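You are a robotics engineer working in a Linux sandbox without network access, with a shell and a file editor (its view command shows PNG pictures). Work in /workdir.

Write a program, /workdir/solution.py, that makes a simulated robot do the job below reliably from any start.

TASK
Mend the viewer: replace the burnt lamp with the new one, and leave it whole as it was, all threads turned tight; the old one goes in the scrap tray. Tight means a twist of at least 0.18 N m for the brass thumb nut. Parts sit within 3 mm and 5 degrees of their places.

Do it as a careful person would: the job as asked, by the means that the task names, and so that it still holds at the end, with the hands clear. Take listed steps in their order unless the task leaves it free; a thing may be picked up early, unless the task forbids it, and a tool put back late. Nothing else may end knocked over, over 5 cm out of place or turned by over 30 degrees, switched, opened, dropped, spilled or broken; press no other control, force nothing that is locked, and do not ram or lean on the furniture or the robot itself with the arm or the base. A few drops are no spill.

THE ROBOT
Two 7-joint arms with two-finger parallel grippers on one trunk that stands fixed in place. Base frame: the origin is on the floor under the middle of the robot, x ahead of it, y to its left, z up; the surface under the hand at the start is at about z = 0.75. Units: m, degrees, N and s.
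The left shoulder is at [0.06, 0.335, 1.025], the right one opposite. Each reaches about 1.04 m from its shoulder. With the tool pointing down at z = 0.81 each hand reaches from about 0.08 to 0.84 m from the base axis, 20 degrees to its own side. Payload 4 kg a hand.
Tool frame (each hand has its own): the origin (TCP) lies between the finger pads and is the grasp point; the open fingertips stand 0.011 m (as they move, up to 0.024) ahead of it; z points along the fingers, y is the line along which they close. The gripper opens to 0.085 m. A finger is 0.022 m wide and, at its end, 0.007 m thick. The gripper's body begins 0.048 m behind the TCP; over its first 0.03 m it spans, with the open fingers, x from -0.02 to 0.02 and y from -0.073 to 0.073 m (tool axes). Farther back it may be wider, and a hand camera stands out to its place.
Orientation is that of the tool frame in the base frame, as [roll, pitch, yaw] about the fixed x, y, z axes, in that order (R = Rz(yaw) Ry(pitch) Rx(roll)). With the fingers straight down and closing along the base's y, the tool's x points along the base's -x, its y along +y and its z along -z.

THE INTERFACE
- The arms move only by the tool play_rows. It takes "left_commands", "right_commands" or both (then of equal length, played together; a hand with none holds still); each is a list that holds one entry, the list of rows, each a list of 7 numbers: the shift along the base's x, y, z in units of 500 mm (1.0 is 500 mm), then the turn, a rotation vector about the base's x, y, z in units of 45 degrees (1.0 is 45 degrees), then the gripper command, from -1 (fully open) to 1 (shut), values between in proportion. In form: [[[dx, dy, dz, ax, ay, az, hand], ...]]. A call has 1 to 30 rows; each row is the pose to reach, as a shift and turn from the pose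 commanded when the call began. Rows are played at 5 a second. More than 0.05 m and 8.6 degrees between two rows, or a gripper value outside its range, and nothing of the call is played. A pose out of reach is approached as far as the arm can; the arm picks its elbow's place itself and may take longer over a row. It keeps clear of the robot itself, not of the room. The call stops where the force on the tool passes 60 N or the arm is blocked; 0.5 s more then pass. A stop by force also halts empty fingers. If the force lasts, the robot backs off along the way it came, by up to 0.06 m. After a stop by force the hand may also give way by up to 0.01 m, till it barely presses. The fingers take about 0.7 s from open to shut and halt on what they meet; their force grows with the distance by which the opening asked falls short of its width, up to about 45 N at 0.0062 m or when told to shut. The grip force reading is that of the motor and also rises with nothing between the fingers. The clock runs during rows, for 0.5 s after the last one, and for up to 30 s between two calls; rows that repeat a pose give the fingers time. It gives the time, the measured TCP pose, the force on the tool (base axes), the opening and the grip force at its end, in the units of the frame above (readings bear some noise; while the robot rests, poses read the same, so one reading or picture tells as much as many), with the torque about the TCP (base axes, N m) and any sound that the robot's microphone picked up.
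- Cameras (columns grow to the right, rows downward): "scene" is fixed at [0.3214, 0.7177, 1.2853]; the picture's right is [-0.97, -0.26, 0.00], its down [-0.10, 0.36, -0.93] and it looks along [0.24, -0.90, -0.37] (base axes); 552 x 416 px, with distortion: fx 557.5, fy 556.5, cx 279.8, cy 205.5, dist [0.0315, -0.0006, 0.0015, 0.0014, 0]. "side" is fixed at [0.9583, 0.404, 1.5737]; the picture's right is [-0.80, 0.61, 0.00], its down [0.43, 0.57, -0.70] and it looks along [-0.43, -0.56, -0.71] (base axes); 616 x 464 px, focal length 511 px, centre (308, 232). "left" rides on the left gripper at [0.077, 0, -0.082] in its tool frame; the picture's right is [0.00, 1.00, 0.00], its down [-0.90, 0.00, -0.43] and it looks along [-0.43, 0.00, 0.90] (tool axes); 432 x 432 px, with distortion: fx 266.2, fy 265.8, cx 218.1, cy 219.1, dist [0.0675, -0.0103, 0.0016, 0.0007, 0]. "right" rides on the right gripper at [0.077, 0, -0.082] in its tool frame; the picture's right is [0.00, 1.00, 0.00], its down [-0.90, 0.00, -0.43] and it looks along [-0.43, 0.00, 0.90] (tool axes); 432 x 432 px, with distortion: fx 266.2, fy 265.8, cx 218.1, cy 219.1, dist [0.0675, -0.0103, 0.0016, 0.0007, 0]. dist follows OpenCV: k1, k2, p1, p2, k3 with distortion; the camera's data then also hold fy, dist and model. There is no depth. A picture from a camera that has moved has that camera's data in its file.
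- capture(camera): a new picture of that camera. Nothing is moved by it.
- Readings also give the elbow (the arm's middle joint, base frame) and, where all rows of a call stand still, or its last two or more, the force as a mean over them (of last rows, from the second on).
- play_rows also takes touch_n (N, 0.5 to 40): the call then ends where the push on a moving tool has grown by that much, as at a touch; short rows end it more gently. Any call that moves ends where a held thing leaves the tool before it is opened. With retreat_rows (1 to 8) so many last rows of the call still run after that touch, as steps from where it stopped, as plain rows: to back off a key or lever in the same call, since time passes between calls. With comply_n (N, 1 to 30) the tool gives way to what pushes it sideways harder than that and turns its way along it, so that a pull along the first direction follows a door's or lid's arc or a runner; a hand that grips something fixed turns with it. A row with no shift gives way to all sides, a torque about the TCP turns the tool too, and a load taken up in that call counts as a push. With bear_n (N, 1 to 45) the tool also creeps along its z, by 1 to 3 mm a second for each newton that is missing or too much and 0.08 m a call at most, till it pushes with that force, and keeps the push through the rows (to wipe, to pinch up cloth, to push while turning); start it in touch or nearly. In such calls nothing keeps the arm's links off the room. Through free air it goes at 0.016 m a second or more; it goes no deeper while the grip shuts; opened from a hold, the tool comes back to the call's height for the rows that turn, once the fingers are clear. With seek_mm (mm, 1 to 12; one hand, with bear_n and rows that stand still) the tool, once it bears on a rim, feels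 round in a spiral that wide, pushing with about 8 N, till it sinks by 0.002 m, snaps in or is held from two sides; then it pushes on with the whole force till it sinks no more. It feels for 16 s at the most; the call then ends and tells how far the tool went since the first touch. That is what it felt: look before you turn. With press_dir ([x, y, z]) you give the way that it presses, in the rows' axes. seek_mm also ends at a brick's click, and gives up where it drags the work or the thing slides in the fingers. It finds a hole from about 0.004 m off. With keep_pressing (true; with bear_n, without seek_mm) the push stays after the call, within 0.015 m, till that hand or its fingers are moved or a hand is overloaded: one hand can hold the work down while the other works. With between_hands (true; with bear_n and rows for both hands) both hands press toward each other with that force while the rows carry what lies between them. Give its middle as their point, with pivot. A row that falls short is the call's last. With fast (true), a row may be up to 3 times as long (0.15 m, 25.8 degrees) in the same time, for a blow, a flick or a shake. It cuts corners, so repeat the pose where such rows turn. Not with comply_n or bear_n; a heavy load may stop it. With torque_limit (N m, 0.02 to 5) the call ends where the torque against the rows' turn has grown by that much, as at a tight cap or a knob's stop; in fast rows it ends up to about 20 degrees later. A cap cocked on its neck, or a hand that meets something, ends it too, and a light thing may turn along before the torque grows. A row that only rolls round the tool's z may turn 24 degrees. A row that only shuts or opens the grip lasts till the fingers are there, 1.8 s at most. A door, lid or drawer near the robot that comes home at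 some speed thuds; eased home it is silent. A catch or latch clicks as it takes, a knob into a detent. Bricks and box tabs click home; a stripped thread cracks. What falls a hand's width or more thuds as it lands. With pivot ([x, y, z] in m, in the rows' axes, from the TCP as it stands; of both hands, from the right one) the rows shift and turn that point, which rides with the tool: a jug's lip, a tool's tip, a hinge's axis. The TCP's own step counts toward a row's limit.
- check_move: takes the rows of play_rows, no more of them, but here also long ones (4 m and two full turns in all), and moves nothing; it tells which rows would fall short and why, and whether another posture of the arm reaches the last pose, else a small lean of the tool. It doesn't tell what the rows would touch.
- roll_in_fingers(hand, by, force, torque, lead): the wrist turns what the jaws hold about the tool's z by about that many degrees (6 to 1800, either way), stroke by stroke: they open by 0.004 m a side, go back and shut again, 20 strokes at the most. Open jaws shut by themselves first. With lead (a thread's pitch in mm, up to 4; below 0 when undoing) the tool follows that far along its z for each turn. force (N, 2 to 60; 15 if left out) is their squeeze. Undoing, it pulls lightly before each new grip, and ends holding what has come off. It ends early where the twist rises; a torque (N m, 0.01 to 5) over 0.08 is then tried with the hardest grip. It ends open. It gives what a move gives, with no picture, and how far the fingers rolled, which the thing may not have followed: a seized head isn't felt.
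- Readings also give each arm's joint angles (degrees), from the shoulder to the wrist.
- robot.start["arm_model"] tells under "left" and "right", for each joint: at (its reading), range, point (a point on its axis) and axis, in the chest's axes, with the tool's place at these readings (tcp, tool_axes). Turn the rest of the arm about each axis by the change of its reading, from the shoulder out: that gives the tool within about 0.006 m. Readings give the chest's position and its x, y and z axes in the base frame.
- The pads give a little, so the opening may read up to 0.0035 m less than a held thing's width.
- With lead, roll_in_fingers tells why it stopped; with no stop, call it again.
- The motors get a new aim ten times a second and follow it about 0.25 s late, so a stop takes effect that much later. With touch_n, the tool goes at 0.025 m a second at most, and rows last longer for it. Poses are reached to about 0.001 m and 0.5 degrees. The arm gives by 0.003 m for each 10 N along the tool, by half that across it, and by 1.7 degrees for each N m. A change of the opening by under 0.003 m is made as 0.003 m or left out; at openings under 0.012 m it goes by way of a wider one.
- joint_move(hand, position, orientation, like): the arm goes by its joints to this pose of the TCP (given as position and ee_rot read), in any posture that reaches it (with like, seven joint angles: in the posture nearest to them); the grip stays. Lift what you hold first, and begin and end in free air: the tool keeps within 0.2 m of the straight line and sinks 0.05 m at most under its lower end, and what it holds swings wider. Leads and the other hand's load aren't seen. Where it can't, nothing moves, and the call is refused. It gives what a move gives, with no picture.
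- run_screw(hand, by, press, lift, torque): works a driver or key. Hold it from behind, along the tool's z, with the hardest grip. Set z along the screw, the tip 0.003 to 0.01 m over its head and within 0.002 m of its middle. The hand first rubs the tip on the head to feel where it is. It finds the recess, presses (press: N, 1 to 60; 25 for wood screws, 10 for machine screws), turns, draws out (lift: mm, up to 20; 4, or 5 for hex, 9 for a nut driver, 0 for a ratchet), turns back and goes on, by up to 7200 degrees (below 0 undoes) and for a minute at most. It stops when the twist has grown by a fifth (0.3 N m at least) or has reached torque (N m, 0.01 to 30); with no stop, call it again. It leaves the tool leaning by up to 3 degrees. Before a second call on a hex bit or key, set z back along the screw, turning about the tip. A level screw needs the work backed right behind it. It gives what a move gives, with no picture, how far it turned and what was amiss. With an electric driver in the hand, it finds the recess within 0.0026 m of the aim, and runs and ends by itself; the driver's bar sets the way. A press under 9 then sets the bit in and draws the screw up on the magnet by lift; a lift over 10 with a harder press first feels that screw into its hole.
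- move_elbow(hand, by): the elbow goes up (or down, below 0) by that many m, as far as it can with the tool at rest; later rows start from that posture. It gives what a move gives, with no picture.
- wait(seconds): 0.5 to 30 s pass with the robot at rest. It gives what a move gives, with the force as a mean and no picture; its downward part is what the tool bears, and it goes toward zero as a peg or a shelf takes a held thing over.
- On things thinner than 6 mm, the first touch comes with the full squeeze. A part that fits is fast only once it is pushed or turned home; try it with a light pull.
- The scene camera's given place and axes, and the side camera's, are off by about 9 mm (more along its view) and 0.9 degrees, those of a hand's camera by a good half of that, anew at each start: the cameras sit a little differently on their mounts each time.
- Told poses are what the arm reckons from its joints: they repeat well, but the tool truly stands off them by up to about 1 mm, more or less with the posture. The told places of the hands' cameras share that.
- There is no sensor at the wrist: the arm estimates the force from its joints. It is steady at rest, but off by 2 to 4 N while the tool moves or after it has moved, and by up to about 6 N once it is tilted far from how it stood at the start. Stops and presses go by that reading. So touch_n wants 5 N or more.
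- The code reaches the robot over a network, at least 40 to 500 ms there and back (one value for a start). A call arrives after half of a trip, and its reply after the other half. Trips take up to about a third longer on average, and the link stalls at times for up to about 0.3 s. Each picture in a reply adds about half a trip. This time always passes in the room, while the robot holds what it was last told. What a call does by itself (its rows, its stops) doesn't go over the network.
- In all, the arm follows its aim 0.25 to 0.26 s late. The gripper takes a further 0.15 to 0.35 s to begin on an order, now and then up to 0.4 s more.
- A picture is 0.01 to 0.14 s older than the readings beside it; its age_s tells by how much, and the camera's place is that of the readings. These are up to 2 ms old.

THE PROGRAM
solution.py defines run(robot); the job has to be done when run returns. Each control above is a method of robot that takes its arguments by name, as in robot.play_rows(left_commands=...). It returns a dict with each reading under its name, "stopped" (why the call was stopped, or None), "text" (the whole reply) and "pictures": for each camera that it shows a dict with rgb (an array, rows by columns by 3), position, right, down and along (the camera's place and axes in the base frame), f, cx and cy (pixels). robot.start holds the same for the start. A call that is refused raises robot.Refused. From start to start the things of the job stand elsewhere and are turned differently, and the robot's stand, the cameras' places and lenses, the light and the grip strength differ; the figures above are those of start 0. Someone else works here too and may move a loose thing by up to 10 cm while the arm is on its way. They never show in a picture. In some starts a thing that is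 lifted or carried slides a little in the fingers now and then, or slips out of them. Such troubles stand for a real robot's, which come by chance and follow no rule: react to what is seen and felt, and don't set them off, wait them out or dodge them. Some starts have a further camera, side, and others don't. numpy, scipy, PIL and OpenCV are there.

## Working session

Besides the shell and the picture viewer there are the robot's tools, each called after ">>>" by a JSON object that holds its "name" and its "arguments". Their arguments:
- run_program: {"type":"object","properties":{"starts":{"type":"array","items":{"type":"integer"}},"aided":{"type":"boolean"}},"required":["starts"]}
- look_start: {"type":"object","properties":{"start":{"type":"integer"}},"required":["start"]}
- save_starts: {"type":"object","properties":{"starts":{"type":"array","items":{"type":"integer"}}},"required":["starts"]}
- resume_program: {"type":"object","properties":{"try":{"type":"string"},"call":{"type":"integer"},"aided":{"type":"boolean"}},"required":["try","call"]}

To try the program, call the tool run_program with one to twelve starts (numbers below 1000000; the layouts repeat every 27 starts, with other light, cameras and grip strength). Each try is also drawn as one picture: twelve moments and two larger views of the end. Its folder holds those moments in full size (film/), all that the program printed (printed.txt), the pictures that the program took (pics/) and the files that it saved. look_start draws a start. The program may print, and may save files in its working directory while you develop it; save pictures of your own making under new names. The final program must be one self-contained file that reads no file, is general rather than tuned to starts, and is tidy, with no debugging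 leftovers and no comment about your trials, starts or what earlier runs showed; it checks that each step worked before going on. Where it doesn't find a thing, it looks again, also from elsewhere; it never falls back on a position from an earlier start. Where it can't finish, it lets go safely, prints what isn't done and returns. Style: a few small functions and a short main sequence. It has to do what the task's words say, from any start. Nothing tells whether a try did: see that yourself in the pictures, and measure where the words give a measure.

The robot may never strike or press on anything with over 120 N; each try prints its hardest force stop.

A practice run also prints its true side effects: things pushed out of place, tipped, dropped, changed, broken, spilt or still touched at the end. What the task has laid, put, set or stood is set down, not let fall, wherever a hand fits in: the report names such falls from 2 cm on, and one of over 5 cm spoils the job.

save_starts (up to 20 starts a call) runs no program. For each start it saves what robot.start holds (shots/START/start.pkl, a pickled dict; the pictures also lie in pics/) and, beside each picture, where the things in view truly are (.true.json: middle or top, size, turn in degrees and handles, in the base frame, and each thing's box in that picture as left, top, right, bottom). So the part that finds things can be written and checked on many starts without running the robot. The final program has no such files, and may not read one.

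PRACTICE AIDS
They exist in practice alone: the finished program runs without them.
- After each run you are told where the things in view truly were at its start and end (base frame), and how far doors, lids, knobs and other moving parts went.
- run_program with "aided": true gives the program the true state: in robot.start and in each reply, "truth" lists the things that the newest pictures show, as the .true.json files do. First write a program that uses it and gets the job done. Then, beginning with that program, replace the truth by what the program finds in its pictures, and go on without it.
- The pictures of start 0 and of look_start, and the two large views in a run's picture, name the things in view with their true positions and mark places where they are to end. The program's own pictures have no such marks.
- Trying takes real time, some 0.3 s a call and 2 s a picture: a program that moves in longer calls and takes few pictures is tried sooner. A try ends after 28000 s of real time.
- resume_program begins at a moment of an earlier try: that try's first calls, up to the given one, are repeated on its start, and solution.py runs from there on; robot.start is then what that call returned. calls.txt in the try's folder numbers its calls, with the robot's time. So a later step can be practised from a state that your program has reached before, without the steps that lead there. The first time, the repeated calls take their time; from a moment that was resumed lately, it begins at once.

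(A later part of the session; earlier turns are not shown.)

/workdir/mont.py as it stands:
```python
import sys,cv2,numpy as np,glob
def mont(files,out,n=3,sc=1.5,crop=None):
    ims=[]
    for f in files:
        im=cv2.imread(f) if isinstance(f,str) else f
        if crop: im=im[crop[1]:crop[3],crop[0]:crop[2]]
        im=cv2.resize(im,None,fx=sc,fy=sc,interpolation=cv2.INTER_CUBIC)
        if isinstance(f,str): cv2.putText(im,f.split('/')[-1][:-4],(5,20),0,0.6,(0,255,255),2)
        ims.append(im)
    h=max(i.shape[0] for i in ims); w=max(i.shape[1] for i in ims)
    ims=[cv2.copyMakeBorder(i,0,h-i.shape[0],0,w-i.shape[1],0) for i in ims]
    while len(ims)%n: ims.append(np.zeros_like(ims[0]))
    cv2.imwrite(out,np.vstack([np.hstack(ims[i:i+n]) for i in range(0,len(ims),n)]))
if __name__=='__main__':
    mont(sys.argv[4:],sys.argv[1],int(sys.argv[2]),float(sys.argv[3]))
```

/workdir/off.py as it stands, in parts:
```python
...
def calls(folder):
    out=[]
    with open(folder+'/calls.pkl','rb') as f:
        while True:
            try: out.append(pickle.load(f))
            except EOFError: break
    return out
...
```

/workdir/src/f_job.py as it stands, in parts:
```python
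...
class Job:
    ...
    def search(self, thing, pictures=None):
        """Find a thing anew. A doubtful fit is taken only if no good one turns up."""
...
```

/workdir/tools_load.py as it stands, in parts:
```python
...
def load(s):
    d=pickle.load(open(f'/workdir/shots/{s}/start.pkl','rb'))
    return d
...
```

```bash
cd /workdir && cat > t29.py <<'E'
from off import *
import sys
cs=calls('runs/021_start134'); last=None
for i,(n,kw,r) in enumerate(cs):
    if 'right_elbow' not in r: continue
    e=np.array(r['right_elbow'])
    if last is None or np.linalg.norm(e-last)>0.02 or 'leant' in r.get('text',''):
        print(i,n,round(r['t']),'relbow',e,'rpos',r['right_position'],'lpos',r['left_position'],'lelb',r['left_elbow']); last=e
    if 'leant' in r.get('text',''): print(r['text'][-600:])
E
python3 t29.py; grep -l 'leant' runs/*/log.txt
```

```text
0 start 0 relbow [ 0.1729 -0.475   1.4038] rpos [0.3783, -0.2616, 1.201] lpos [0.3718, 0.0577, 1.148] lelb [0.137, 0.2651, 1.433]
1 move_elbow 2 relbow [ 0.104  -0.396   1.4378] rpos [0.3783, -0.2616, 1.201] lpos [0.3718, 0.0577, 1.1479] lelb [0.137, 0.2651, 1.433]
2 play_rows 4 relbow [ 0.016  -0.4889  1.4119] rpos [0.2417, -0.2946, 1.1988] lpos [0.3728, 0.0596, 1.1475] lelb [0.137, 0.2651, 1.433]
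[0.137, 0.2651, 1.433]
right_position: [0.2417, -0.2946, 1.1988]
right_ee_rot: [-179.1, 0.4, 139.7]
right_force: [1.8, 1.9, -0.2]
right_ft_torque: [0.12, 0.39, 0.02]
right_finger_gap: 0.0852
right_finger_force: 0.0
right_joint angles: [72.4, -23.5, 30.9, 92.5, 12.9, 108.2, 100.1]
right_elbow: [0.016, -0.4889, 1.4119]
right joints allow a turn about the tool's z of: [360.0, -100.0]
the right upper arm leant on something, up to 41 N
chest position: [0.0009, 0.0014, 1.0247]
chest axes: [[1.0, 0.0, -0.001], [0.0, 1.0, -0.0016], [0.001, 0.0016, 1.0]]
hardest press of base, trunk or arm so far: 40 N
3 play_rows 7 relbow [ 0.016  -0.4889  1.4119] rpos [0.2411, -0.2948, 1.199] lpos [0.3718, 0.0578, 1.1124] lelb [0.138, 0.267, 1.4331]
 [0.138, 0.267, 1.4331]
right_position: [0.2411, -0.2948, 1.199]
right_ee_rot: [-179.1, 0.2, 139.8]
right_force: [2.0, 1.8, -0.5]
right_ft_torque: [0.09, 0.42, 0.04]
right_finger_gap: 0.0852
right_finger_force: 0.1
right_joint angles: [72.5, -23.4, 31.0, 92.5, 12.8, 108.3, 100.2]
right_elbow: [0.016, -0.4889, 1.4119]
left joints allow a turn about the tool's z of: [40.0, -330.0]
the right upper arm leant on something, up to 40 N
chest position: [0.0007, 0.0013, 1.0247]
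chest axes: [[1.0, 0.0, -0.0008], [0.0, 1.0, -0.0015], [0.0008, 0.0015, 1.0]]
hardest press of base, trunk or arm so far: 40 N
4 joint_move 16 relbow [ 0.016  -0.4889  1.4119] rpos [0.2411, -0.2948, 1.199] lpos [0.4497, 0.1999, 1.1197] lelb [0.152, 0.3031, 1.434]
 angles: [19.6, 13.2, 1.5, 77.6, -0.4, 89.2, -18.0]
left_elbow: [0.152, 0.3031, 1.434]
right_position: [0.2411, -0.2948, 1.199]
right_ee_rot: [-179.1, 0.2, 139.8]
right_force: [2.0, 1.8, -0.5]
right_ft_torque: [0.09, 0.41, 0.04]
right_finger_gap: 0.0852
right_finger_force: 0.0
right_joint angles: [72.5, -23.4, 31.0, 92.5, 12.8, 108.3, 100.2]
right_elbow: [0.016, -0.4889, 1.4119]
the right upper arm leant on something, up to 40 N
chest position: [0.0007, 0.0013, 1.0247]
chest axes: [[1.0, 0.0, -0.0008], [0.0, 1.0, -0.0015], [0.0008, 0.0015, 1.0]]
hardest press of base, trunk or arm so far: 40 N
5 play_rows 17 relbow [ 0.016  -0.4889  1.4119] rpos [0.2411, -0.2948, 1.199] lpos [0.5376, 0.221, 1.0915] lelb [0.1712, 0.3051, 1.43]
[0.1712, 0.3051, 1.43]
right_position: [0.2411, -0.2948, 1.199]
right_ee_rot: [-179.1, 0.2, 139.8]
right_force: [2.0, 1.9, -0.5]
right_ft_torque: [0.08, 0.43, 0.04]
right_finger_gap: 0.0852
right_finger_force: 0.0
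right_joint angles: [72.5, -23.4, 31.0, 92.5, 12.8, 108.3, 100.2]
right_elbow: [0.016, -0.4889, 1.4119]
left joints allow a turn about the tool's z of: [230.0, -180.0]
the right upper arm leant on something, up to 36 N
chest position: [0.0007, 0.0013, 1.0247]
chest axes: [[1.0, 0.0, -0.0007], [0.0, 1.0, -0.0015], [0.0007, 0.0015, 1.0]]
hardest press of base, trunk or arm so far: 40 N
7 play_rows 20 relbow [ 0.016  -0.4889  1.4119] rpos [0.2411, -0.2948, 1.1991] lpos [0.5378, 0.0007, 1.092] lelb [0.233, 0.2158, 1.3907]
0.233, 0.2158, 1.3907]
right_position: [0.2411, -0.2948, 1.1991]
right_ee_rot: [-179.1, 0.2, 139.8]
right_force: [2.0, 1.7, -0.5]
right_ft_torque: [0.1, 0.41, 0.06]
right_finger_gap: 0.0852
right_finger_force: 0.0
right_joint angles: [72.4, -23.5, 31.0, 92.5, 12.8, 108.3, 100.2]
right_elbow: [0.016, -0.4889, 1.4119]
left joints allow a turn about the tool's z of: [220.0, -170.0]
the right upper arm leant on something, up to 35 N
chest position: [0.0007, 0.0013, 1.0247]
chest axes: [[1.0, 0.0, -0.0008], [0.0, 1.0, -0.0015], [0.0008, 0.0015, 1.0]]
hardest press of base, trunk or arm so far: 40 N
9 play_rows 23 relbow [ 0.016  -0.4889  1.4119] rpos [0.2411, -0.2948, 1.1991] lpos [0.5373, -0.2174, 1.0908] lelb [0.271, 0.079, 1.2891]
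[0.271, 0.079, 1.2891]
right_position: [0.2411, -0.2948, 1.1991]
right_ee_rot: [-179.1, 0.2, 139.8]
right_force: [2.1, 1.9, -0.5]
right_ft_torque: [0.1, 0.44, 0.05]
right_finger_gap: 0.0852
right_finger_force: 0.1
right_joint angles: [72.4, -23.5, 31.0, 92.5, 12.8, 108.3, 100.2]
right_elbow: [0.016, -0.4889, 1.4119]
left joints allow a turn about the tool's z of: [210.0, -150.0]
the right upper arm leant on something, up to 38 N
chest position: [0.0007, 0.0013, 1.0247]
chest axes: [[1.0, 0.0, -0.0008], [0.0, 1.0, -0.0015], [0.0008, 0.0015, 1.0]]
hardest press of base, trunk or arm so far: 40 N
11 play_rows 30 relbow [ 0.016  -0.4889  1.4119] rpos [0.2411, -0.2948, 1.1991] lpos [0.5995, -0.0555, 0.9879] lelb [0.3621, 0.148, 1.2552]
0.3621, 0.148, 1.2552]
right_position: [0.2411, -0.2948, 1.1991]
right_ee_rot: [-179.1, 0.2, 139.8]
right_force: [2.1, 2.0, -0.4]
right_ft_torque: [0.08, 0.43, 0.05]
right_finger_gap: 0.0852
right_finger_force: 0.1
right_joint angles: [72.4, -23.5, 31.1, 92.5, 12.8, 108.3, 100.2]
right_elbow: [0.016, -0.4889, 1.4119]
left joints allow a turn about the tool's z of: [80.0, -280.0]
the right upper arm leant on something, up to 40 N
chest position: [0.0007, 0.0013, 1.0247]
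chest axes: [[1.0, 0.0, -0.0007], [0.0, 1.0, -0.0015], [0.0007, 0.0015, 1.0]]
hardest press of base, trunk or arm so far: 40 N
13 play_rows 34 relbow [ 0.016  -0.4889  1.4119] rpos [0.2411, -0.2948, 1.1991] lpos [0.5994, -0.0554, 0.9877] lelb [0.3521, 0.136, 1.258]
0.3521, 0.136, 1.258]
right_position: [0.2411, -0.2948, 1.1991]
right_ee_rot: [-179.1, 0.2, 139.8]
right_force: [2.1, 1.9, -0.4]
right_ft_torque: [0.06, 0.42, 0.03]
right_finger_gap: 0.0852
right_finger_force: 0.0
right_joint angles: [72.4, -23.4, 31.0, 92.5, 12.8, 108.3, 100.2]
right_elbow: [0.016, -0.4889, 1.4119]
left joints allow a turn about the tool's z of: [170.0, -190.0]
the right upper arm leant on something, up to 35 N
chest position: [0.0007, 0.0013, 1.0247]
chest axes: [[1.0, 0.0, -0.0007], [0.0, 1.0, -0.0015], [0.0007, 0.0015, 1.0]]
hardest press of base, trunk or arm so far: 40 N
15 play_rows 37 relbow [ 0.016  -0.4889  1.4119] rpos [0.2411, -0.2948, 1.1991] lpos [0.5993, -0.0559, 0.9868] lelb [0.3439, 0.122, 1.256]
0.3439, 0.122, 1.256]
right_position: [0.2411, -0.2948, 1.1991]
right_ee_rot: [-179.1, 0.2, 139.8]
right_force: [2.0, 1.9, -0.5]
right_ft_torque: [0.08, 0.42, 0.02]
right_finger_gap: 0.0852
right_finger_force: 0.1
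right_joint angles: [72.4, -23.4, 31.0, 92.5, 12.8, 108.3, 100.2]
right_elbow: [0.016, -0.4889, 1.4119]
left joints allow a turn about the tool's z of: [260.0, -100.0]
the right upper arm leant on something, up to 34 N
chest position: [0.0007, 0.0013, 1.0247]
chest axes: [[1.0, 0.0, -0.0007], [0.0, 1.0, -0.0015], [0.0007, 0.0015, 1.0]]
hardest press of base, trunk or arm so far: 40 N
17 play_rows 40 relbow [ 0.016  -0.4889  1.4119] rpos [0.2411, -0.2948, 1.1991] lpos [0.5991, -0.0552, 0.9868] lelb [0.3379, 0.1151, 1.2559]
.3379, 0.1151, 1.2559]
right_position: [0.2411, -0.2948, 1.1991]
right_ee_rot: [-179.1, 0.2, 139.8]
right_force: [2.1, 1.9, -0.5]
right_ft_torque: [0.07, 0.43, 0.02]
right_finger_gap: 0.0852
right_finger_force: 0.1
right_joint angles: [72.4, -23.4, 31.0, 92.5, 12.8, 108.3, 100.2]
right_elbow: [0.016, -0.4889, 1.4119]
left joints allow a turn about the tool's z of: [330.0, -30.0]
the right upper arm leant on something, up to 34 N
chest position: [0.0007, 0.0013, 1.0247]
chest axes: [[1.0, 0.0, -0.0007], [0.0, 1.0, -0.0015], [0.0007, 0.0015, 1.0]]
hardest press of base, trunk or arm so far: 40 N
19 play_rows 46 relbow [ 0.016  -0.4889  1.4119] rpos [0.2411, -0.2949, 1.1991] lpos [0.5489, -0.2479, 0.9402] lelb [0.3339, 0.07, 1.2109]
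[0.3339, 0.07, 1.2109]
right_position: [0.2411, -0.2949, 1.1991]
right_ee_rot: [-179.1, 0.2, 139.8]
right_force: [2.1, 1.9, -0.5]
right_ft_torque: [0.1, 0.43, 0.02]
right_finger_gap: 0.0852
right_finger_force: 0.1
right_joint angles: [72.4, -23.5, 31.0, 92.5, 12.8, 108.3, 100.2]
right_elbow: [0.016, -0.4889, 1.4119]
left joints allow a turn about the tool's z of: [250.0, -110.0]
the right upper arm leant on something, up to 35 N
chest position: [0.0007, 0.0013, 1.0247]
chest axes: [[1.0, 0.0, -0.0008], [0.0, 1.0, -0.0015], [0.0008, 0.0015, 1.0]]
hardest press of base, trunk or arm so far: 40 N
21 play_rows 50 relbow [ 0.016  -0.4889  1.4119] rpos [0.241, -0.2948, 1.199] lpos [0.4991, -0.2366, 0.9392] lelb [0.278, 0.068, 1.272]
: [0.278, 0.068, 1.272]
right_position: [0.241, -0.2948, 1.199]
right_ee_rot: [-179.1, 0.2, 139.8]
right_force: [2.1, 1.9, -0.5]
right_ft_torque: [0.09, 0.45, 0.04]
right_finger_gap: 0.0852
right_finger_force: 0.0
right_joint angles: [72.4, -23.5, 31.1, 92.5, 12.8, 108.3, 100.2]
right_elbow: [0.016, -0.4889, 1.4119]
left joints allow a turn about the tool's z of: [190.0, -190.0]
the right upper arm leant on something, up to 40 N
chest position: [0.0007, 0.0013, 1.0247]
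chest axes: [[1.0, 0.0, -0.0007], [0.0, 1.0, -0.0015], [0.0007, 0.0015, 1.0]]
hardest press of base, trunk or arm so far: 40 N
23 play_rows 53 relbow [ 0.016  -0.4889  1.4119] rpos [0.2411, -0.2949, 1.1991] lpos [0.4976, -0.2873, 0.9387] lelb [0.2589, 0.0098, 1.212]
.2589, 0.0098, 1.212]
right_position: [0.2411, -0.2949, 1.1991]
right_ee_rot: [-179.1, 0.2, 139.8]
right_force: [2.1, 1.8, -0.5]
right_ft_torque: [0.09, 0.43, 0.02]
right_finger_gap: 0.0852
right_finger_force: 0.0
right_joint angles: [72.4, -23.4, 31.0, 92.5, 12.8, 108.3, 100.2]
right_elbow: [0.016, -0.4889, 1.4119]
left joints allow a turn about the tool's z of: [110.0, -240.0]
the right upper arm leant on something, up to 34 N
chest position: [0.0007, 0.0013, 1.0247]
chest axes: [[1.0, 0.0, -0.0007], [0.0, 1.0, -0.0015], [0.0007, 0.0015, 1.0]]
hardest press of base, trunk or arm so far: 40 N
25 play_rows 62 relbow [ 0.016  -0.4889  1.4119] rpos [0.241, -0.2949, 1.1991] lpos [0.4055, 0.0209, 0.887] lelb [0.229, 0.1691, 1.375]
[0.229, 0.1691, 1.375]
right_position: [0.241, -0.2949, 1.1991]
right_ee_rot: [-179.1, 0.2, 139.8]
right_force: [2.1, 1.9, -0.4]
right_ft_torque: [0.08, 0.42, 0.03]
right_finger_gap: 0.0852
right_finger_force: 0.0
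right_joint angles: [72.4, -23.5, 31.1, 92.5, 12.8, 108.3, 100.2]
right_elbow: [0.016, -0.4889, 1.4119]
left joints allow a turn about the tool's z of: [160.0, -300.0]
the right upper arm leant on something, up to 46 N
chest position: [0.0006, 0.0013, 1.0247]
chest axes: [[1.0, 0.0, -0.0007], [0.0, 1.0, -0.0015], [0.0007, 0.0015, 1.0]]
hardest press of base, trunk or arm so far: 46 N
27 play_rows 66 relbow [ 0.016  -0.4889  1.4119] rpos [0.241, -0.2949, 1.1991] lpos [0.3957, 0.0615, 0.8867] lelb [0.1719, 0.232, 1.4178]
0.1719, 0.232, 1.4178]
right_position: [0.241, -0.2949, 1.1991]
right_ee_rot: [-179.1, 0.2, 139.8]
right_force: [2.0, 1.9, -0.5]
right_ft_torque: [0.07, 0.42, 0.04]
right_finger_gap: 0.0852
right_finger_force: 0.1
right_joint angles: [72.4, -23.5, 31.0, 92.5, 12.8, 108.3, 100.2]
right_elbow: [0.016, -0.4889, 1.4119]
left joints allow a turn about the tool's z of: [240.0, -240.0]
the right upper arm leant on something, up to 39 N
chest position: [0.0006, 0.0013, 1.0247]
chest axes: [[1.0, 0.0, -0.0007], [0.0, 1.0, -0.0015], [0.0007, 0.0015, 1.0]]
hardest press of base, trunk or arm so far: 46 N
29 play_rows 69 relbow [ 0.016  -0.4889  1.4119] rpos [0.241, -0.2949, 1.1991] lpos [0.4371, 0.0597, 0.8863] lelb [0.2428, 0.1722, 1.3691]
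.2428, 0.1722, 1.3691]
right_position: [0.241, -0.2949, 1.1991]
right_ee_rot: [-179.1, 0.2, 139.8]
right_force: [2.1, 1.9, -0.4]
right_ft_torque: [0.07, 0.43, 0.02]
right_finger_gap: 0.0852
right_finger_force: 0.0
right_joint angles: [72.4, -23.5, 31.0, 92.5, 12.8, 108.3, 100.2]
right_elbow: [0.016, -0.4889, 1.4119]
left joints allow a turn about the tool's z of: [300.0, -160.0]
the right upper arm leant on something, up to 36 N
chest position: [0.0006, 0.0013, 1.0247]
chest axes: [[1.0, 0.0, -0.0007], [0.0, 1.0, -0.0015], [0.0007, 0.0015, 1.0]]
hardest press of base, trunk or arm so far: 46 N
31 play_rows 74 relbow [ 0.016  -0.4889  1.4119] rpos [0.241, -0.2949, 1.1991] lpos [0.5981, 0.0105, 0.9676] lelb [0.3269, 0.1687, 1.307]
0.3269, 0.1687, 1.307]
right_position: [0.241, -0.2949, 1.1991]
right_ee_rot: [-179.1, 0.2, 139.8]
right_force: [2.1, 2.0, -0.2]
right_ft_torque: [0.04, 0.44, 0.04]
right_finger_gap: 0.0852
right_finger_force: 0.0
right_joint angles: [72.4, -23.5, 31.0, 92.5, 12.8, 108.3, 100.2]
right_elbow: [0.016, -0.4889, 1.4119]
left joints allow a turn about the tool's z of: [160.0, -220.0]
the right upper arm leant on something, up to 36 N
chest position: [0.0006, 0.0013, 1.0247]
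chest axes: [[1.0, 0.0, -0.0007], [0.0, 1.0, -0.0015], [0.0007, 0.0015, 1.0]]
hardest press of base, trunk or arm so far: 46 N
33 play_rows 76 relbow [ 0.016  -0.4889  1.4119] rpos [0.241, -0.2949, 1.1991] lpos [0.5979, 0.011, 0.9679] lelb [0.3269, 0.17, 1.3081]
 [0.241, -0.2949, 1.1991]
right_ee_rot: [-179.1, 0.2, 139.8]
right_force: [2.0, 2.0, -0.3]
right_mean force: [2.08, 1.97, -0.24]
right_ft_torque: [0.07, 0.43, 0.04]
right_finger_gap: 0.0852
right_finger_force: 0.1
right_joint angles: [72.4, -23.5, 31.0, 92.5, 12.8, 108.3, 100.2]
right_elbow: [0.016, -0.4889, 1.4119]
left joints allow a turn about the tool's z of: [160.0, -220.0]
the right upper arm leant on something, up to 34 N
chest position: [0.0006, 0.0013, 1.0247]
chest axes: [[1.0, 0.0, -0.0007], [0.0, 1.0, -0.0015], [0.0007, 0.0015, 1.0]]
hardest press of base, trunk or arm so far: 46 N
34 play_rows 79 relbow [ 0.016  -0.4889  1.4119] rpos [0.241, -0.2949, 1.1991] lpos [0.5977, 0.0116, 0.9079] lelb [0.3349, 0.165, 1.2981]
0.3349, 0.165, 1.2981]
right_position: [0.241, -0.2949, 1.1991]
right_ee_rot: [-179.1, 0.2, 139.8]
right_force: [2.1, 1.9, -0.2]
right_ft_torque: [0.05, 0.44, 0.05]
right_finger_gap: 0.0852
right_finger_force: 0.0
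right_joint angles: [72.4, -23.5, 31.0, 92.5, 12.8, 108.3, 100.2]
right_elbow: [0.016, -0.4889, 1.4119]
left joints allow a turn about the tool's z of: [160.0, -230.0]
the right upper arm leant on something, up to 34 N
chest position: [0.0006, 0.0013, 1.0247]
chest axes: [[1.0, 0.0, -0.0007], [0.0, 1.0, -0.0015], [0.0007, 0.0015, 1.0]]
hardest press of base, trunk or arm so far: 46 N
35 play_rows 81 relbow [ 0.016  -0.4889  1.4119] rpos [0.241, -0.2949, 1.1991] lpos [0.598, 0.0118, 0.9082] lelb [0.3349, 0.165, 1.2981]
 [0.241, -0.2949, 1.1991]
right_ee_rot: [-179.1, 0.2, 139.8]
right_force: [2.1, 1.9, -0.2]
right_mean force: [2.07, 1.93, -0.25]
right_ft_torque: [0.05, 0.45, 0.04]
right_finger_gap: 0.0852
right_finger_force: 0.0
right_joint angles: [72.4, -23.5, 31.0, 92.5, 12.8, 108.3, 100.2]
right_elbow: [0.016, -0.4889, 1.4119]
left joints allow a turn about the tool's z of: [160.0, -230.0]
the right upper arm leant on something, up to 34 N
chest position: [0.0006, 0.0013, 1.0247]
chest axes: [[1.0, 0.0, -0.0007], [0.0, 1.0, -0.0015], [0.0007, 0.0015, 1.0]]
hardest press of base, trunk or arm so far: 46 N
< truncated lines 303-4218 >
... [ 0.0159 -0.4889  1.4119] rpos [0.2401, -0.2958, 1.1991] lpos [0.4309, -0.0769, 1.0949] lelb [0.1761, 0.1911, 1.4049]
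.1761, 0.1911, 1.4049]
right_position: [0.2401, -0.2958, 1.1991]
right_ee_rot: [-179.1, 0.3, 139.3]
right_force: [1.9, 1.7, 0.4]
right_ft_torque: [0.02, 0.37, 0.12]
right_finger_gap: 0.0852
right_finger_force: 0.0
right_joint angles: [72.4, -23.5, 31.3, 92.5, 12.9, 108.4, 99.9]
right_elbow: [0.0159, -0.4889, 1.4119]
left joints allow a turn about the tool's z of: [220.0, -160.0]
the right upper arm leant on something, up to 45 N
chest position: [-0.0006, 0.002, 1.0248]
chest axes: [[1.0, 0.0, 0.0006], [0.0, 1.0, -0.0019], [-0.0006, 0.0019, 1.0]]
hardest press of base, trunk or arm so far: 53 N
382 play_rows 799 relbow [ 0.0159 -0.4889  1.4119] rpos [0.2401, -0.2958, 1.1991] lpos [0.4349, -0.0446, 0.8865] lelb [0.253, 0.1491, 1.352]
 [0.253, 0.1491, 1.352]
right_position: [0.2401, -0.2958, 1.1991]
right_ee_rot: [-179.1, 0.3, 139.3]
right_force: [2.0, 1.7, 0.4]
right_ft_torque: [0.0, 0.37, 0.11]
right_finger_gap: 0.0852
right_finger_force: 0.0
right_joint angles: [72.5, -23.5, 31.3, 92.5, 12.9, 108.4, 99.9]
right_elbow: [0.0159, -0.4889, 1.4119]
left joints allow a turn about the tool's z of: [310.0, -120.0]
the right upper arm leant on something, up to 50 N
chest position: [-0.0007, 0.002, 1.0248]
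chest axes: [[1.0, 0.0, 0.0006], [0.0, 1.0, -0.0019], [-0.0006, 0.0019, 1.0]]
hardest press of base, trunk or arm so far: 53 N
384 play_rows 802 relbow [ 0.0159 -0.4889  1.4119] rpos [0.2401, -0.2958, 1.1991] lpos [0.392, -0.0534, 0.8868] lelb [0.191, 0.166, 1.3889]
: [0.191, 0.166, 1.3889]
right_position: [0.2401, -0.2958, 1.1991]
right_ee_rot: [-179.1, 0.3, 139.3]
right_force: [1.9, 1.8, 0.3]
right_ft_torque: [0.03, 0.37, 0.12]
right_finger_gap: 0.0852
right_finger_force: 0.0
right_joint angles: [72.5, -23.5, 31.3, 92.5, 12.9, 108.4, 99.9]
right_elbow: [0.0159, -0.4889, 1.4119]
left joints allow a turn about the tool's z of: [250.0, -200.0]
the right upper arm leant on something, up to 49 N
chest position: [-0.0006, 0.002, 1.0248]
chest axes: [[1.0, 0.0, 0.0006], [0.0, 1.0, -0.002], [-0.0006, 0.002, 1.0]]
hardest press of base, trunk or arm so far: 53 N
386 play_rows 805 relbow [ 0.0159 -0.4889  1.4119] rpos [0.2402, -0.2958, 1.1991] lpos [0.4123, -0.0912, 0.8862] lelb [0.2791, 0.109, 1.3079]
w: [0.2791, 0.109, 1.3079]
right_position: [0.2402, -0.2958, 1.1991]
right_ee_rot: [-179.1, 0.3, 139.3]
right_force: [2.0, 1.6, 0.4]
right_ft_torque: [0.03, 0.4, 0.1]
right_finger_gap: 0.0852
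right_finger_force: 0.1
right_joint angles: [72.4, -23.5, 31.3, 92.5, 12.9, 108.4, 99.9]
right_elbow: [0.0159, -0.4889, 1.4119]
left joints allow a turn about the tool's z of: [160.0, -260.0]
the right upper arm leant on something, up to 48 N
chest position: [-0.0006, 0.002, 1.0248]
chest axes: [[1.0, 0.0, 0.0006], [0.0, 1.0, -0.002], [-0.0006, 0.002, 1.0]]
hardest press of base, trunk or arm so far: 53 N
388 play_rows 814 relbow [ 0.0159 -0.4889  1.4119] rpos [0.2402, -0.2958, 1.1991] lpos [0.3958, -0.0676, 0.8355] lelb [0.0951, 0.022, 1.3091]
w: [0.0951, 0.022, 1.3091]
right_position: [0.2402, -0.2958, 1.1991]
right_ee_rot: [-179.1, 0.3, 139.3]
right_force: [2.0, 1.7, 0.5]
right_ft_torque: [0.0, 0.38, 0.13]
right_finger_gap: 0.0852
right_finger_force: 0.1
right_joint angles: [72.4, -23.5, 31.3, 92.5, 12.9, 108.4, 99.9]
right_elbow: [0.0159, -0.4889, 1.4119]
left joints allow a turn about the tool's z of: [320.0, -30.0]
the right upper arm leant on something, up to 56 N
chest position: [-0.0006, 0.002, 1.0248]
chest axes: [[1.0, 0.0, 0.0005], [0.0, 1.0, -0.002], [-0.0005, 0.002, 1.0]]
hardest press of base, trunk or arm so far: 54 N
390 play_rows 816 relbow [ 0.0159 -0.4889  1.4119] rpos [0.2402, -0.2958, 1.1991] lpos [0.3951, -0.0674, 0.8349] lelb [0.0948, 0.023, 1.3099]
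 [0.0948, 0.023, 1.3099]
right_position: [0.2402, -0.2958, 1.1991]
right_ee_rot: [-179.1, 0.3, 139.3]
right_force: [2.0, 1.8, 0.4]
right_ft_torque: [0.0, 0.39, 0.11]
right_finger_gap: 0.0852
right_finger_force: 0.1
right_joint angles: [72.5, -23.5, 31.3, 92.5, 12.9, 108.4, 99.9]
right_elbow: [0.0159, -0.4889, 1.4119]
left joints allow a turn about the tool's z of: [320.0, -30.0]
the right upper arm leant on something, up to 48 N
chest position: [-0.0006, 0.002, 1.0248]
chest axes: [[1.0, 0.0, 0.0005], [0.0, 1.0, -0.0019], [-0.0005, 0.0019, 1.0]]
hardest press of base, trunk or arm so far: 54 N
391 play_rows 819 relbow [ 0.0159 -0.4889  1.4119] rpos [0.2402, -0.2958, 1.1991] lpos [0.3946, -0.0678, 0.7755] lelb [0.093, -0.0149, 1.2638]
0.093, -0.0149, 1.2638]
right_position: [0.2402, -0.2958, 1.1991]
right_ee_rot: [-179.1, 0.3, 139.3]
right_force: [1.9, 1.7, 0.4]
right_ft_torque: [0.02, 0.39, 0.12]
right_finger_gap: 0.0852
right_finger_force: 0.0
right_joint angles: [72.4, -23.5, 31.3, 92.5, 12.9, 108.4, 99.9]
right_elbow: [0.0159, -0.4889, 1.4119]
left joints allow a turn about the tool's z of: [330.0, -20.0]
the right upper arm leant on something, up to 46 N
chest position: [-0.0006, 0.002, 1.0248]
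chest axes: [[1.0, 0.0, 0.0005], [0.0, 1.0, -0.0019], [-0.0005, 0.0019, 1.0]]
hardest press of base, trunk or arm so far: 54 N
392 play_rows 820 relbow [ 0.0159 -0.4889  1.4119] rpos [0.2402, -0.2958, 1.1991] lpos [0.3948, -0.0674, 0.7758] lelb [0.0919, -0.0159, 1.2631]
on: [0.2402, -0.2958, 1.1991]
right_ee_rot: [-179.1, 0.3, 139.3]
right_force: [2.0, 1.7, 0.4]
right_mean force: [2.0, 1.73, 0.41]
right_ft_torque: [0.02, 0.38, 0.12]
right_finger_gap: 0.0852
right_finger_force: 0.1
right_joint angles: [72.4, -23.5, 31.3, 92.5, 12.9, 108.4, 99.9]
right_elbow: [0.0159, -0.4889, 1.4119]
left joints allow a turn about the tool's z of: [330.0, -20.0]
the right upper arm leant on something, up to 45 N
chest position: [-0.0006, 0.002, 1.0248]
chest axes: [[1.0, 0.0, 0.0005], [0.0, 1.0, -0.0019], [-0.0005, 0.0019, 1.0]]
hardest press of base, trunk or arm so far: 54 N
394 play_rows 823 relbow [ 0.0159 -0.4889  1.4119] rpos [0.2402, -0.2958, 1.1991] lpos [0.3951, -0.0682, 0.8014] lelb [0.0928, 0.0, 1.2841]
: [0.0928, 0.0, 1.2841]
right_position: [0.2402, -0.2958, 1.1991]
right_ee_rot: [-179.1, 0.3, 139.3]
right_force: [2.0, 1.7, 0.3]
right_ft_torque: [0.02, 0.38, 0.13]
right_finger_gap: 0.0852
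right_finger_force: 0.0
right_joint angles: [72.5, -23.5, 31.3, 92.5, 12.9, 108.4, 99.9]
right_elbow: [0.0159, -0.4889, 1.4119]
left joints allow a turn about the tool's z of: [330.0, -20.0]
the right upper arm leant on something, up to 46 N
chest position: [-0.0006, 0.002, 1.0248]
chest axes: [[1.0, 0.0, 0.0005], [0.0, 1.0, -0.0019], [-0.0005, 0.0019, 1.0]]
hardest press of base, trunk or arm so far: 54 N
395 play_rows 826 relbow [ 0.0159 -0.4889  1.4119] rpos [0.2402, -0.2958, 1.1991] lpos [0.4053, -0.0659, 0.8199] lelb [0.4329, 0.185, 1.1539]
0.4329, 0.185, 1.1539]
right_position: [0.2402, -0.2958, 1.1991]
right_ee_rot: [-179.1, 0.3, 139.3]
right_force: [1.9, 1.7, 0.4]
right_ft_torque: [0.02, 0.37, 0.12]
right_finger_gap: 0.0852
right_finger_force: 0.0
right_joint angles: [72.4, -23.5, 31.2, 92.5, 12.9, 108.4, 99.9]
right_elbow: [0.0159, -0.4889, 1.4119]
left joints allow a turn about the tool's z of: [250.0, -140.0]
the right upper arm leant on something, up to 57 N
chest position: [-0.0006, 0.002, 1.0248]
chest axes: [[1.0, 0.0, 0.0005], [0.0, 1.0, -0.0019], [-0.0005, 0.0019, 1.0]]
hardest press of base, trunk or arm so far: 56 N
397 play_rows 828 relbow [ 0.0159 -0.4889  1.4119] rpos [0.2402, -0.2958, 1.1991] lpos [0.4054, -0.0657, 0.8198] lelb [0.4329, 0.185, 1.1539]
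: [0.2402, -0.2958, 1.1991]
right_ee_rot: [-179.1, 0.3, 139.3]
right_force: [2.0, 1.6, 0.3]
right_mean force: [1.94, 1.67, 0.39]
right_ft_torque: [0.01, 0.36, 0.12]
right_finger_gap: 0.0852
right_finger_force: 0.0
right_joint angles: [72.5, -23.5, 31.3, 92.5, 12.9, 108.4, 99.9]
right_elbow: [0.0159, -0.4889, 1.4119]
left joints allow a turn about the tool's z of: [250.0, -140.0]
the right upper arm leant on something, up to 44 N
chest position: [-0.0006, 0.002, 1.0248]
chest axes: [[1.0, 0.0, 0.0005], [0.0, 1.0, -0.0019], [-0.0005, 0.0019, 1.0]]
hardest press of base, trunk or arm so far: 56 N
398 play_rows 830 relbow [ 0.0159 -0.4889  1.4119] rpos [0.2402, -0.2957, 1.1991] lpos [0.4059, -0.0661, 0.7985] lelb [0.436, 0.1829, 1.143]
 [0.436, 0.1829, 1.143]
right_position: [0.2402, -0.2957, 1.1991]
right_ee_rot: [-179.1, 0.3, 139.3]
right_force: [1.9, 1.7, 0.4]
right_ft_torque: [0.0, 0.35, 0.12]
right_finger_gap: 0.0852
right_finger_force: 0.0
right_joint angles: [72.5, -23.5, 31.3, 92.5, 12.9, 108.4, 99.9]
right_elbow: [0.0159, -0.4889, 1.4119]
left joints allow a turn about the tool's z of: [250.0, -140.0]
the right upper arm leant on something, up to 45 N
chest position: [-0.0006, 0.002, 1.0248]
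chest axes: [[1.0, 0.0, 0.0005], [0.0, 1.0, -0.0019], [-0.0005, 0.0019, 1.0]]
hardest press of base, trunk or arm so far: 56 N
399 play_rows 831 relbow [ 0.0159 -0.4889  1.4119] rpos [0.2402, -0.2958, 1.1991] lpos [0.4054, -0.0657, 0.7966] lelb [0.4368, 0.1827, 1.1419]
on: [0.2402, -0.2958, 1.1991]
right_ee_rot: [-179.1, 0.3, 139.3]
right_force: [1.9, 1.7, 0.4]
right_mean force: [1.9, 1.69, 0.4]
right_ft_torque: [0.02, 0.37, 0.13]
right_finger_gap: 0.0852
right_finger_force: 0.0
right_joint angles: [72.5, -23.5, 31.3, 92.5, 12.9, 108.4, 99.9]
right_elbow: [0.0159, -0.4889, 1.4119]
left joints allow a turn about the tool's z of: [250.0, -140.0]
the right upper arm leant on something, up to 44 N
chest position: [-0.0006, 0.002, 1.0248]
chest axes: [[1.0, 0.0, 0.0005], [0.0, 1.0, -0.0019], [-0.0005, 0.0019, 1.0]]
hardest press of base, trunk or arm so far: 56 N
400 play_rows 832 relbow [ 0.0159 -0.4889  1.4119] rpos [0.2402, -0.2958, 1.1991] lpos [0.4062, -0.0655, 0.8103] lelb [0.4369, 0.1869, 1.1471]
.4369, 0.1869, 1.1471]
right_position: [0.2402, -0.2958, 1.1991]
right_ee_rot: [-179.1, 0.3, 139.3]
right_force: [1.9, 1.7, 0.4]
right_ft_torque: [0.02, 0.38, 0.12]
right_finger_gap: 0.0852
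right_finger_force: 0.0
right_joint angles: [72.5, -23.5, 31.3, 92.5, 12.9, 108.4, 99.9]
right_elbow: [0.0159, -0.4889, 1.4119]
left joints allow a turn about the tool's z of: [250.0, -140.0]
the right upper arm leant on something, up to 45 N
chest position: [-0.0006, 0.002, 1.0248]
chest axes: [[1.0, 0.0, 0.0005], [0.0, 1.0, -0.0019], [-0.0005, 0.0019, 1.0]]
hardest press of base, trunk or arm so far: 56 N
401 play_rows 834 relbow [ 0.0159 -0.4889  1.4119] rpos [0.2402, -0.2958, 1.1991] lpos [0.4057, -0.0667, 0.8564] lelb [0.4282, 0.1881, 1.1709]
.4282, 0.1881, 1.1709]
right_position: [0.2402, -0.2958, 1.1991]
right_ee_rot: [-179.1, 0.3, 139.3]
right_force: [1.9, 1.7, 0.3]
right_ft_torque: [0.02, 0.38, 0.15]
right_finger_gap: 0.0852
right_finger_force: 0.0
right_joint angles: [72.5, -23.5, 31.3, 92.5, 12.9, 108.4, 99.9]
right_elbow: [0.0159, -0.4889, 1.4119]
left joints allow a turn about the tool's z of: [250.0, -140.0]
the right upper arm leant on something, up to 46 N
chest position: [-0.0006, 0.002, 1.0248]
chest axes: [[1.0, 0.0, 0.0005], [0.0, 1.0, -0.0019], [-0.0005, 0.0019, 1.0]]
hardest press of base, trunk or arm so far: 56 N
403 play_rows 837 relbow [ 0.0159 -0.4889  1.4119] rpos [0.2402, -0.2957, 1.1991] lpos [0.3887, -0.0657, 1.1017] lelb [0.244, 0.262, 1.3969]
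[0.244, 0.262, 1.3969]
right_position: [0.2402, -0.2957, 1.1991]
right_ee_rot: [-179.1, 0.3, 139.3]
right_force: [2.2, 1.4, 0.6]
right_ft_torque: [0.05, 0.46, 0.11]
right_finger_gap: 0.0852
right_finger_force: 0.1
right_joint angles: [72.5, -23.5, 31.3, 92.5, 12.9, 108.4, 99.9]
right_elbow: [0.0159, -0.4889, 1.4119]
left joints allow a turn about the tool's z of: [240.0, -140.0]
the right upper arm leant on something, up to 51 N
chest position: [-0.0006, 0.002, 1.0248]
chest axes: [[1.0, 0.0, 0.0005], [0.0, 1.0, -0.0019], [-0.0005, 0.0019, 1.0]]
hardest press of base, trunk or arm so far: 56 N
405 play_rows 842 relbow [ 0.0159 -0.4889  1.4119] rpos [0.2402, -0.2957, 1.1991] lpos [0.4123, -0.043, 0.9067] lelb [0.322, 0.2519, 1.3451]
0.322, 0.2519, 1.3451]
right_position: [0.2402, -0.2957, 1.1991]
right_ee_rot: [-179.1, 0.3, 139.3]
right_force: [2.2, 1.6, 0.5]
right_ft_torque: [0.03, 0.48, 0.11]
right_finger_gap: 0.0852
right_finger_force: 0.1
right_joint angles: [72.5, -23.5, 31.3, 92.5, 12.9, 108.4, 99.9]
right_elbow: [0.0159, -0.4889, 1.4119]
left joints allow a turn about the tool's z of: [320.0, -120.0]
the right upper arm leant on something, up to 50 N
chest position: [-0.0006, 0.002, 1.0248]
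chest axes: [[1.0, 0.0, 0.0005], [0.0, 1.0, -0.0019], [-0.0005, 0.0019, 1.0]]
hardest press of base, trunk or arm so far: 56 N
407 play_rows 845 relbow [ 0.0159 -0.4889  1.4119] rpos [0.2402, -0.2957, 1.1991] lpos [0.3683, -0.0542, 0.9075] lelb [0.283, 0.2421, 1.3709]
[0.283, 0.2421, 1.3709]
right_position: [0.2402, -0.2957, 1.1991]
right_ee_rot: [-179.1, 0.3, 139.3]
right_force: [2.1, 1.4, 0.6]
right_ft_torque: [0.04, 0.46, 0.1]
right_finger_gap: 0.0852
right_finger_force: 0.0
right_joint angles: [72.5, -23.5, 31.3, 92.5, 12.9, 108.4, 99.9]
right_elbow: [0.0159, -0.4889, 1.4119]
left joints allow a turn about the tool's z of: [260.0, -190.0]
the right upper arm leant on something, up to 51 N
chest position: [-0.0006, 0.002, 1.0248]
chest axes: [[1.0, 0.0, 0.0005], [0.0, 1.0, -0.0019], [-0.0005, 0.0019, 1.0]]
hardest press of base, trunk or arm so far: 56 N
409 play_rows 848 relbow [ 0.0159 -0.4889  1.4119] rpos [0.2402, -0.2958, 1.1991] lpos [0.3843, -0.0964, 0.9067] lelb [0.3579, 0.149, 1.2609]
 [0.3579, 0.149, 1.2609]
right_position: [0.2402, -0.2958, 1.1991]
right_ee_rot: [-179.1, 0.3, 139.3]
right_force: [2.2, 1.6, 0.6]
right_ft_torque: [0.0, 0.48, 0.1]
right_finger_gap: 0.0852
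right_finger_force: 0.0
right_joint angles: [72.4, -23.5, 31.2, 92.5, 12.9, 108.4, 99.9]
right_elbow: [0.0159, -0.4889, 1.4119]
left joints allow a turn about the tool's z of: [170.0, -260.0]
the right upper arm leant on something, up to 48 N
chest position: [-0.0005, 0.002, 1.0248]
chest axes: [[1.0, 0.0, 0.0005], [0.0, 1.0, -0.0019], [-0.0005, 0.0019, 1.0]]
hardest press of base, trunk or arm so far: 56 N
411 play_rows 855 relbow [ 0.0081 -0.4769  1.416 ] rpos [0.2411, -0.2974, 1.1986] lpos [0.3871, -0.0883, 0.8901] lelb [0.374, 0.187, 1.2659]
ht_ft_torque: [-0.14, 0.16, 0.14]
right_finger_gap: 0.0852
right_finger_force: 0.1
right_joint angles: [68.2, -22.2, 29.7, 92.4, 12.0, 107.9, 102.4]
right_elbow: [0.0081, -0.4769, 1.416]
left joints allow a turn about the tool's z of: [170.0, -270.0]
the right upper arm leant on something, up to 66 N
chest position: [0.0001, -0.0001, 1.0249]
chest axes: [[1.0, 0.0, 0.0], [0.0, 1.0, 0.0], [0.0, 0.0, 1.0]]
hardest press of base, trunk or arm so far: 65 N
stops so far: 1
stopped in row 3 (right hand): the arm was blocked (upper arm on something outside); the commanded pose is now the measured one
runs/011_start31/log.txt
runs/012_start31/log.txt
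runs/012_start53/log.txt
runs/018_start77/log.txt
runs/021_start134/log.txt
```

```bash
cd /workdir && cat > t29.py <<'E'
from off import *
import sys,re
for run in sys.argv[1:]:
    if not os.path.exists(run+'/calls.pkl'): continue
    cs=[]; press=0; who=set()
    with open(run+'/calls.pkl','rb') as f:
        while True:
            try: n,kw,r=pickle.load(f)
            except EOFError: break
            if len(cs)<3: cs.append(r)
            t=r.get('text','')
            m=re.search(r'hardest press of base, trunk or arm so far: (\d+)',t)
            if m: press=max(press,int(m[1]))
            for m in re.findall(r'the ([a-z ]+) leant on (\w+)',t): who.add(m[0])
    k=int(run.split('start')[1])
    print(run[5:],'L%d'%(k%27),*[np.round(c['right_elbow'],2) for c in cs],np.round(cs[2]['right_joint angles']).astype(int),press,*who)
E
python3 t29.py runs/018* runs/021* runs/020* runs/011_start31 runs/012_start31 runs/012_start53 | sed 's/  */ /g'
```

```text
018_start74 L20 [ 0.14 -0.37 1.44] [ 0.13 -0.35 1.44] [-0.06 -0.29 1.43] [-19 -18 -16 91 -5 106 142] 0
018_start75 L21 [ 0.09 -0.32 1.44] [ 0.09 -0.32 1.44] [-0.05 -0.38 1.43] [ 21 -17 7 92 2 105 125] 0
018_start76 L22 [ 0.08 -0.33 1.44] [ 0.08 -0.33 1.44] [-0.05 -0.38 1.43] [ 21 -17 7 92 2 105 126] 0
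018_start77 L23 [ 0.16 -0.48 1.41] [ 0.08 -0.37 1.44] [ 0.01 -0.49 1.41] [ 70 -24 30 93 12 108 102] 0 right upper arm
018_start78 L24 [ 0.14 -0.28 1.43] [ 0.14 -0.28 1.43] [-0.05 -0.39 1.43] [ 25 -18 9 92 3 105 124] 0
018_start79 L25 [ 0.11 -0.3 1.44] [ 0.11 -0.3 1.44] [-0.05 -0.38 1.43] [ 21 -17 7 92 2 105 126] 0
018_start80 L26 [ 0.05 -0.34 1.45] [ 0.05 -0.34 1.45] [-0.06 -0.37 1.43] [ 16 -17 4 92 1 105 128] 0
018_start81 L0 [ 0.16 -0.42 1.42] [ 0.12 -0.36 1.44] [-0.04 -0.2 1.41] [133 23 156 92 -10 108 162] 0
018_start82 L1 [ 0.18 -0.33 1.43] [ 0.18 -0.33 1.43] [-0.06 -0.3 1.43] [-15 -17 -14 91 -4 105 140] 0
018_start83 L2 [ 0.2 -0.32 1.42] [ 0.18 -0.29 1.43] [-0.06 -0.36 1.43] [ 10 -17 0 92 0 105 130] 0
021_start124 L16 [ 0.08 -0.33 1.44] [ 0.08 -0.33 1.44] [-0.06 -0.34 1.43] [ 2 -17 -4 92 -1 105 134] 0
021_start125 L17 [ 0.11 -0.31 1.44] [ 0.11 -0.31 1.44] [-0.06 -0.36 1.43] [ 10 -17 0 92 0 105 130] 0
021_start126 L18 [ 0.15 -0.35 1.44] [ 0.15 -0.35 1.44] [-0.06 -0.28 1.42] [-24 -18 -18 92 -6 106 144] 0
021_start128 L20 [ 0.11 -0.3 1.44] [ 0.11 -0.3 1.44] [-0.05 -0.39 1.43] [ 24 -18 9 92 2 105 124] 0
021_start129 L21 [ 0.19 -0.33 1.42] [ 0.17 -0.3 1.43] [-0.06 -0.35 1.43] [ 6 -17 -2 92 0 105 132] 0
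021_start130 L22 [ 0.08 -0.32 1.44] [ 0.08 -0.32 1.44] [-0.05 -0.38 1.43] [ 21 -17 7 92 2 105 126] 0
021_start131 L23 [ 0.17 -0.47 1.41] [ 0.14 -0.4 1.43] [-0.05 -0.23 1.42] [-44 -21 -28 91 -10 107 154] 0
021_start132 L24 [ 0.2 -0.31 1.42] [ 0.2 -0.31 1.42] [-0.06 -0.32 1.43] [ -6 -17 -8 92 -3 105 136] 0
021_start133 L25 [ 0.13 -0.28 1.44] [ 0.13 -0.28 1.44] [-0.05 -0.39 1.43] [ 26 -18 10 92 3 105 124] 0
021_start134 L26 [ 0.17 -0.48 1.4 ] [ 0.1 -0.4 1.44] [ 0.02 -0.49 1.41] [ 72 -24 31 92 13 108 100] 65 right upper arm
020_start110 L2 [ 0.13 -0.29 1.44] [ 0.13 -0.29 1.44] [-0.05 -0.39 1.43] [ 26 -18 9 92 3 105 124] 0
020_start113 L5 [ 0.06 -0.35 1.44] [ 0.06 -0.35 1.44] [-0.03 -0.43 1.42] [ 45 -19 20 92 7 106 115] 0
020_start114 L6 [ 0.11 -0.3 1.44] [ 0.11 -0.3 1.44] [-0.05 -0.38 1.43] [ 22 -18 8 92 2 105 125] 0
020_start118 L10 [ 0.15 -0.4 1.43] [ 0.14 -0.38 1.44] [-0.05 -0.23 1.42] [-43 -20 -27 91 -10 107 154] 0
020_start119 L11 [ 0.08 -0.15 1.41] [ 0.06 -0.26 1.44] [ 0.04 -0.1 1.37] [ -88 -34 -35 91 -21 116 -173] 0
020_start120 L12 [ 0.15 -0.35 1.44] [ 0.15 -0.35 1.44] [-0.06 -0.28 1.42] [-25 -18 -19 91 -6 106 145] 0
020_start121 L13 [ 0.16 -0.44 1.42] [ 0.1 -0.34 1.44] [-0.07 -0.29 1.42] [-18 -18 -16 91 -5 105 142] 0
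020_start122 L14 [ 0.08 -0.33 1.44] [ 0.08 -0.33 1.44] [-0.06 -0.37 1.43] [ 15 -17 4 92 1 105 128] 0
020_start123 L15 [ 0.2 -0.3 1.42] [ 0.2 -0.3 1.42] [-0.06 -0.32 1.43] [ -5 -17 -8 92 -3 105 137] 0
020_start124 L16 [ 0.08 -0.33 1.44] [ 0.08 -0.33 1.44] [-0.06 -0.34 1.43] [ 2 -17 -4 92 -1 105 134] 0
012_start31 L4 [ 0.16 -0.46 1.41] [ 0.03 -0.49 1.41] [ 0.03 -0.49 1.41] [ -96 23 -140 91 16 107 101] 54 right upper arm
012_start53 L26 [ 0.13 -0.47 1.42] [ 0.04 -0.49 1.41] [ 0.04 -0.49 1.41] [ 82 -23 39 92 16 107 107] 49 right upper arm
```

```bash
cd /workdir && cat > t30.py <<'E'
from off import *
import sys
S={}
for run in sorted(glob.glob('runs/01[1-9]*')+glob.glob('runs/02*')):
    if os.path.exists(run+'/calls.pkl'):
        with open(run+'/calls.pkl','rb') as f: r=pickle.load(f)[2]
        if r['t']==0: S[int(run.split('start')[1])]={k:v for k,v in r.items() if k!='pictures'}
for k in range(27): S[k]={a:v for a,v in pickle.load(open(f'shots/{k}/start.pkl','rb')).items() if a!='pictures'}
pickle.dump(S,open('v/starts.pkl','wb'))
print(len(S)); m=S[0]['arm_model']['right']; print(m)
J=np.array([s['right_joint angles'] for s in S.values()]); print(J.min(0),J.max(0))
P=np.array([s['right_position'] for s in S.values()]); print(P.min(0),P.max(0))
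for k,s in sorted(S.items(),key=lambda p:p[1]['right_elbow'][1]):
    if not -0.42<s['right_elbow'][1]<-0.27 or abs(s['right_joint angles'][0])>60: print(k,np.round(s['right_joint angles']).astype(int),np.round(s['right_elbow'],2),np.round(s['right_position'],2))
E
python3 t30.py | sed 's/  */ /g' | cut -c1-1200
```

```text
97
{'at': [27.02, 0.1, -2.03, 81.81, 0.0, 98.08, 150.94], 'range': [[-175.0, 175.0], [-126.0, 126.0], [-175.0, 175.0], [2.0, 145.0], [-175.0, 175.0], [-117.0, 117.0], [-175.0, 175.0]], 'point': [[0.06, -0.33, -0.1284], [0.0624, -0.3348, 0.0], [0.0657, -0.3403, 0.2104], [0.0629, -0.3346, 0.4208], [0.2402, -0.2288, 0.4501], [0.3318, -0.1777, 0.465], [0.3317, -0.1775, 0.2975]], 'axis': [[0.0, 0.0, 1.0], [-0.4543, 0.8908, 0.0], [-0.0015, -0.0008, -1.0], [-0.4856, 0.8742, 0.0001], [-0.8655, -0.4808, -0.1407], [-0.4856, 0.8742, 0.0001], [-0.0001, -0.0002, 1.0]], 'slides': [False, False, False, False, False, False, False], 'tcp': [0.3317, -0.1775, 0.1555], 'tool_axes': [[-1.0, 0.0001, -0.0001], [0.0001, 1.0, 0.0002], [0.0001, 0.0002, -1.0]]}
[-100.7 -26.6 -92.2 61.6 -24.7 84.2 -155.5] [134. 27.2 92.9 89.4 27. 109.4 153.8]
[ 0.3102 -0.3189 1.0875] [ 0.4514 -0.0343 1.217 ]
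77 [120 -26 72 83 25 104 137] [ 0.16 -0.48 1.41] [ 0.38 -0.27 1.18]
134 [125 -27 72 77 27 109 135] [ 0.17 -0.48 1.4 ] [ 0.38 -0.26 1.2 ]
53 [112 -23 71 86 22 101 142] [ 0.13 -0.47 1.42] [ 0.37 -0.28 1.17]
23 [-46 27 -80 82 27 93 149] [ 0.18 -0.47 1.4 ] [ 0.45 -0.31 1.11]
131 [-49 26 -82 78 26 97 152] [ 0.17 -0.47 1.41] [ 0.44 -0.32 1.14]
31 [-50 23 -92 88 23 92 139] [ 0.16 -0.46 1.41] [ 0.39 -0.25 1.12]
121 [-43 22 -85 85 22 93 140] [ 0.16 -0.44 1.42] [ 0.4 -0.23 1.13]
59 [-49 18 -87 79 18 100 146] [ 0.13 -0.43 1.43] [ 0.39 -0.25 1.17]
112 [-41 20 -80 86 20 90 141] [ 0.16 -0.43 1.42] [ 0.4 -0.23 1.12]
81 [134 -19 93 77 19 101 143] [ 0.16 -0.42 1.42] [ 0.4 -0.22 1.18]
19 [ 63 -6 33 80 3 104 151] [ 0.05 -0.37 1.44] [ 0.31 -0.21 1.21]
15 [ 41 14 0 64 0 102 139] [ 0.14 -0.26 1.43] [ 0.37 -0.06 1.19]
42 [ 42 15 1 62 0 103 139] [ 0.14 -0.26 1.43] [ 0.37 -0.06 1.19]
69 [ 43 16 0 79 0 84 137] [ 0.15 -0.25 1.43] [ 0.37 -0.03 1.09]
65 [ 59 24 88 82 -25 96 -155] [ 0.16 -0.18 1.41] [ 0.45 -0.31 1.13]
119 [-101 -25 -75 89 -24 97 -156] [ 0.08 -0.15 1.41] [ 0.37 -0.27 1.13]
```

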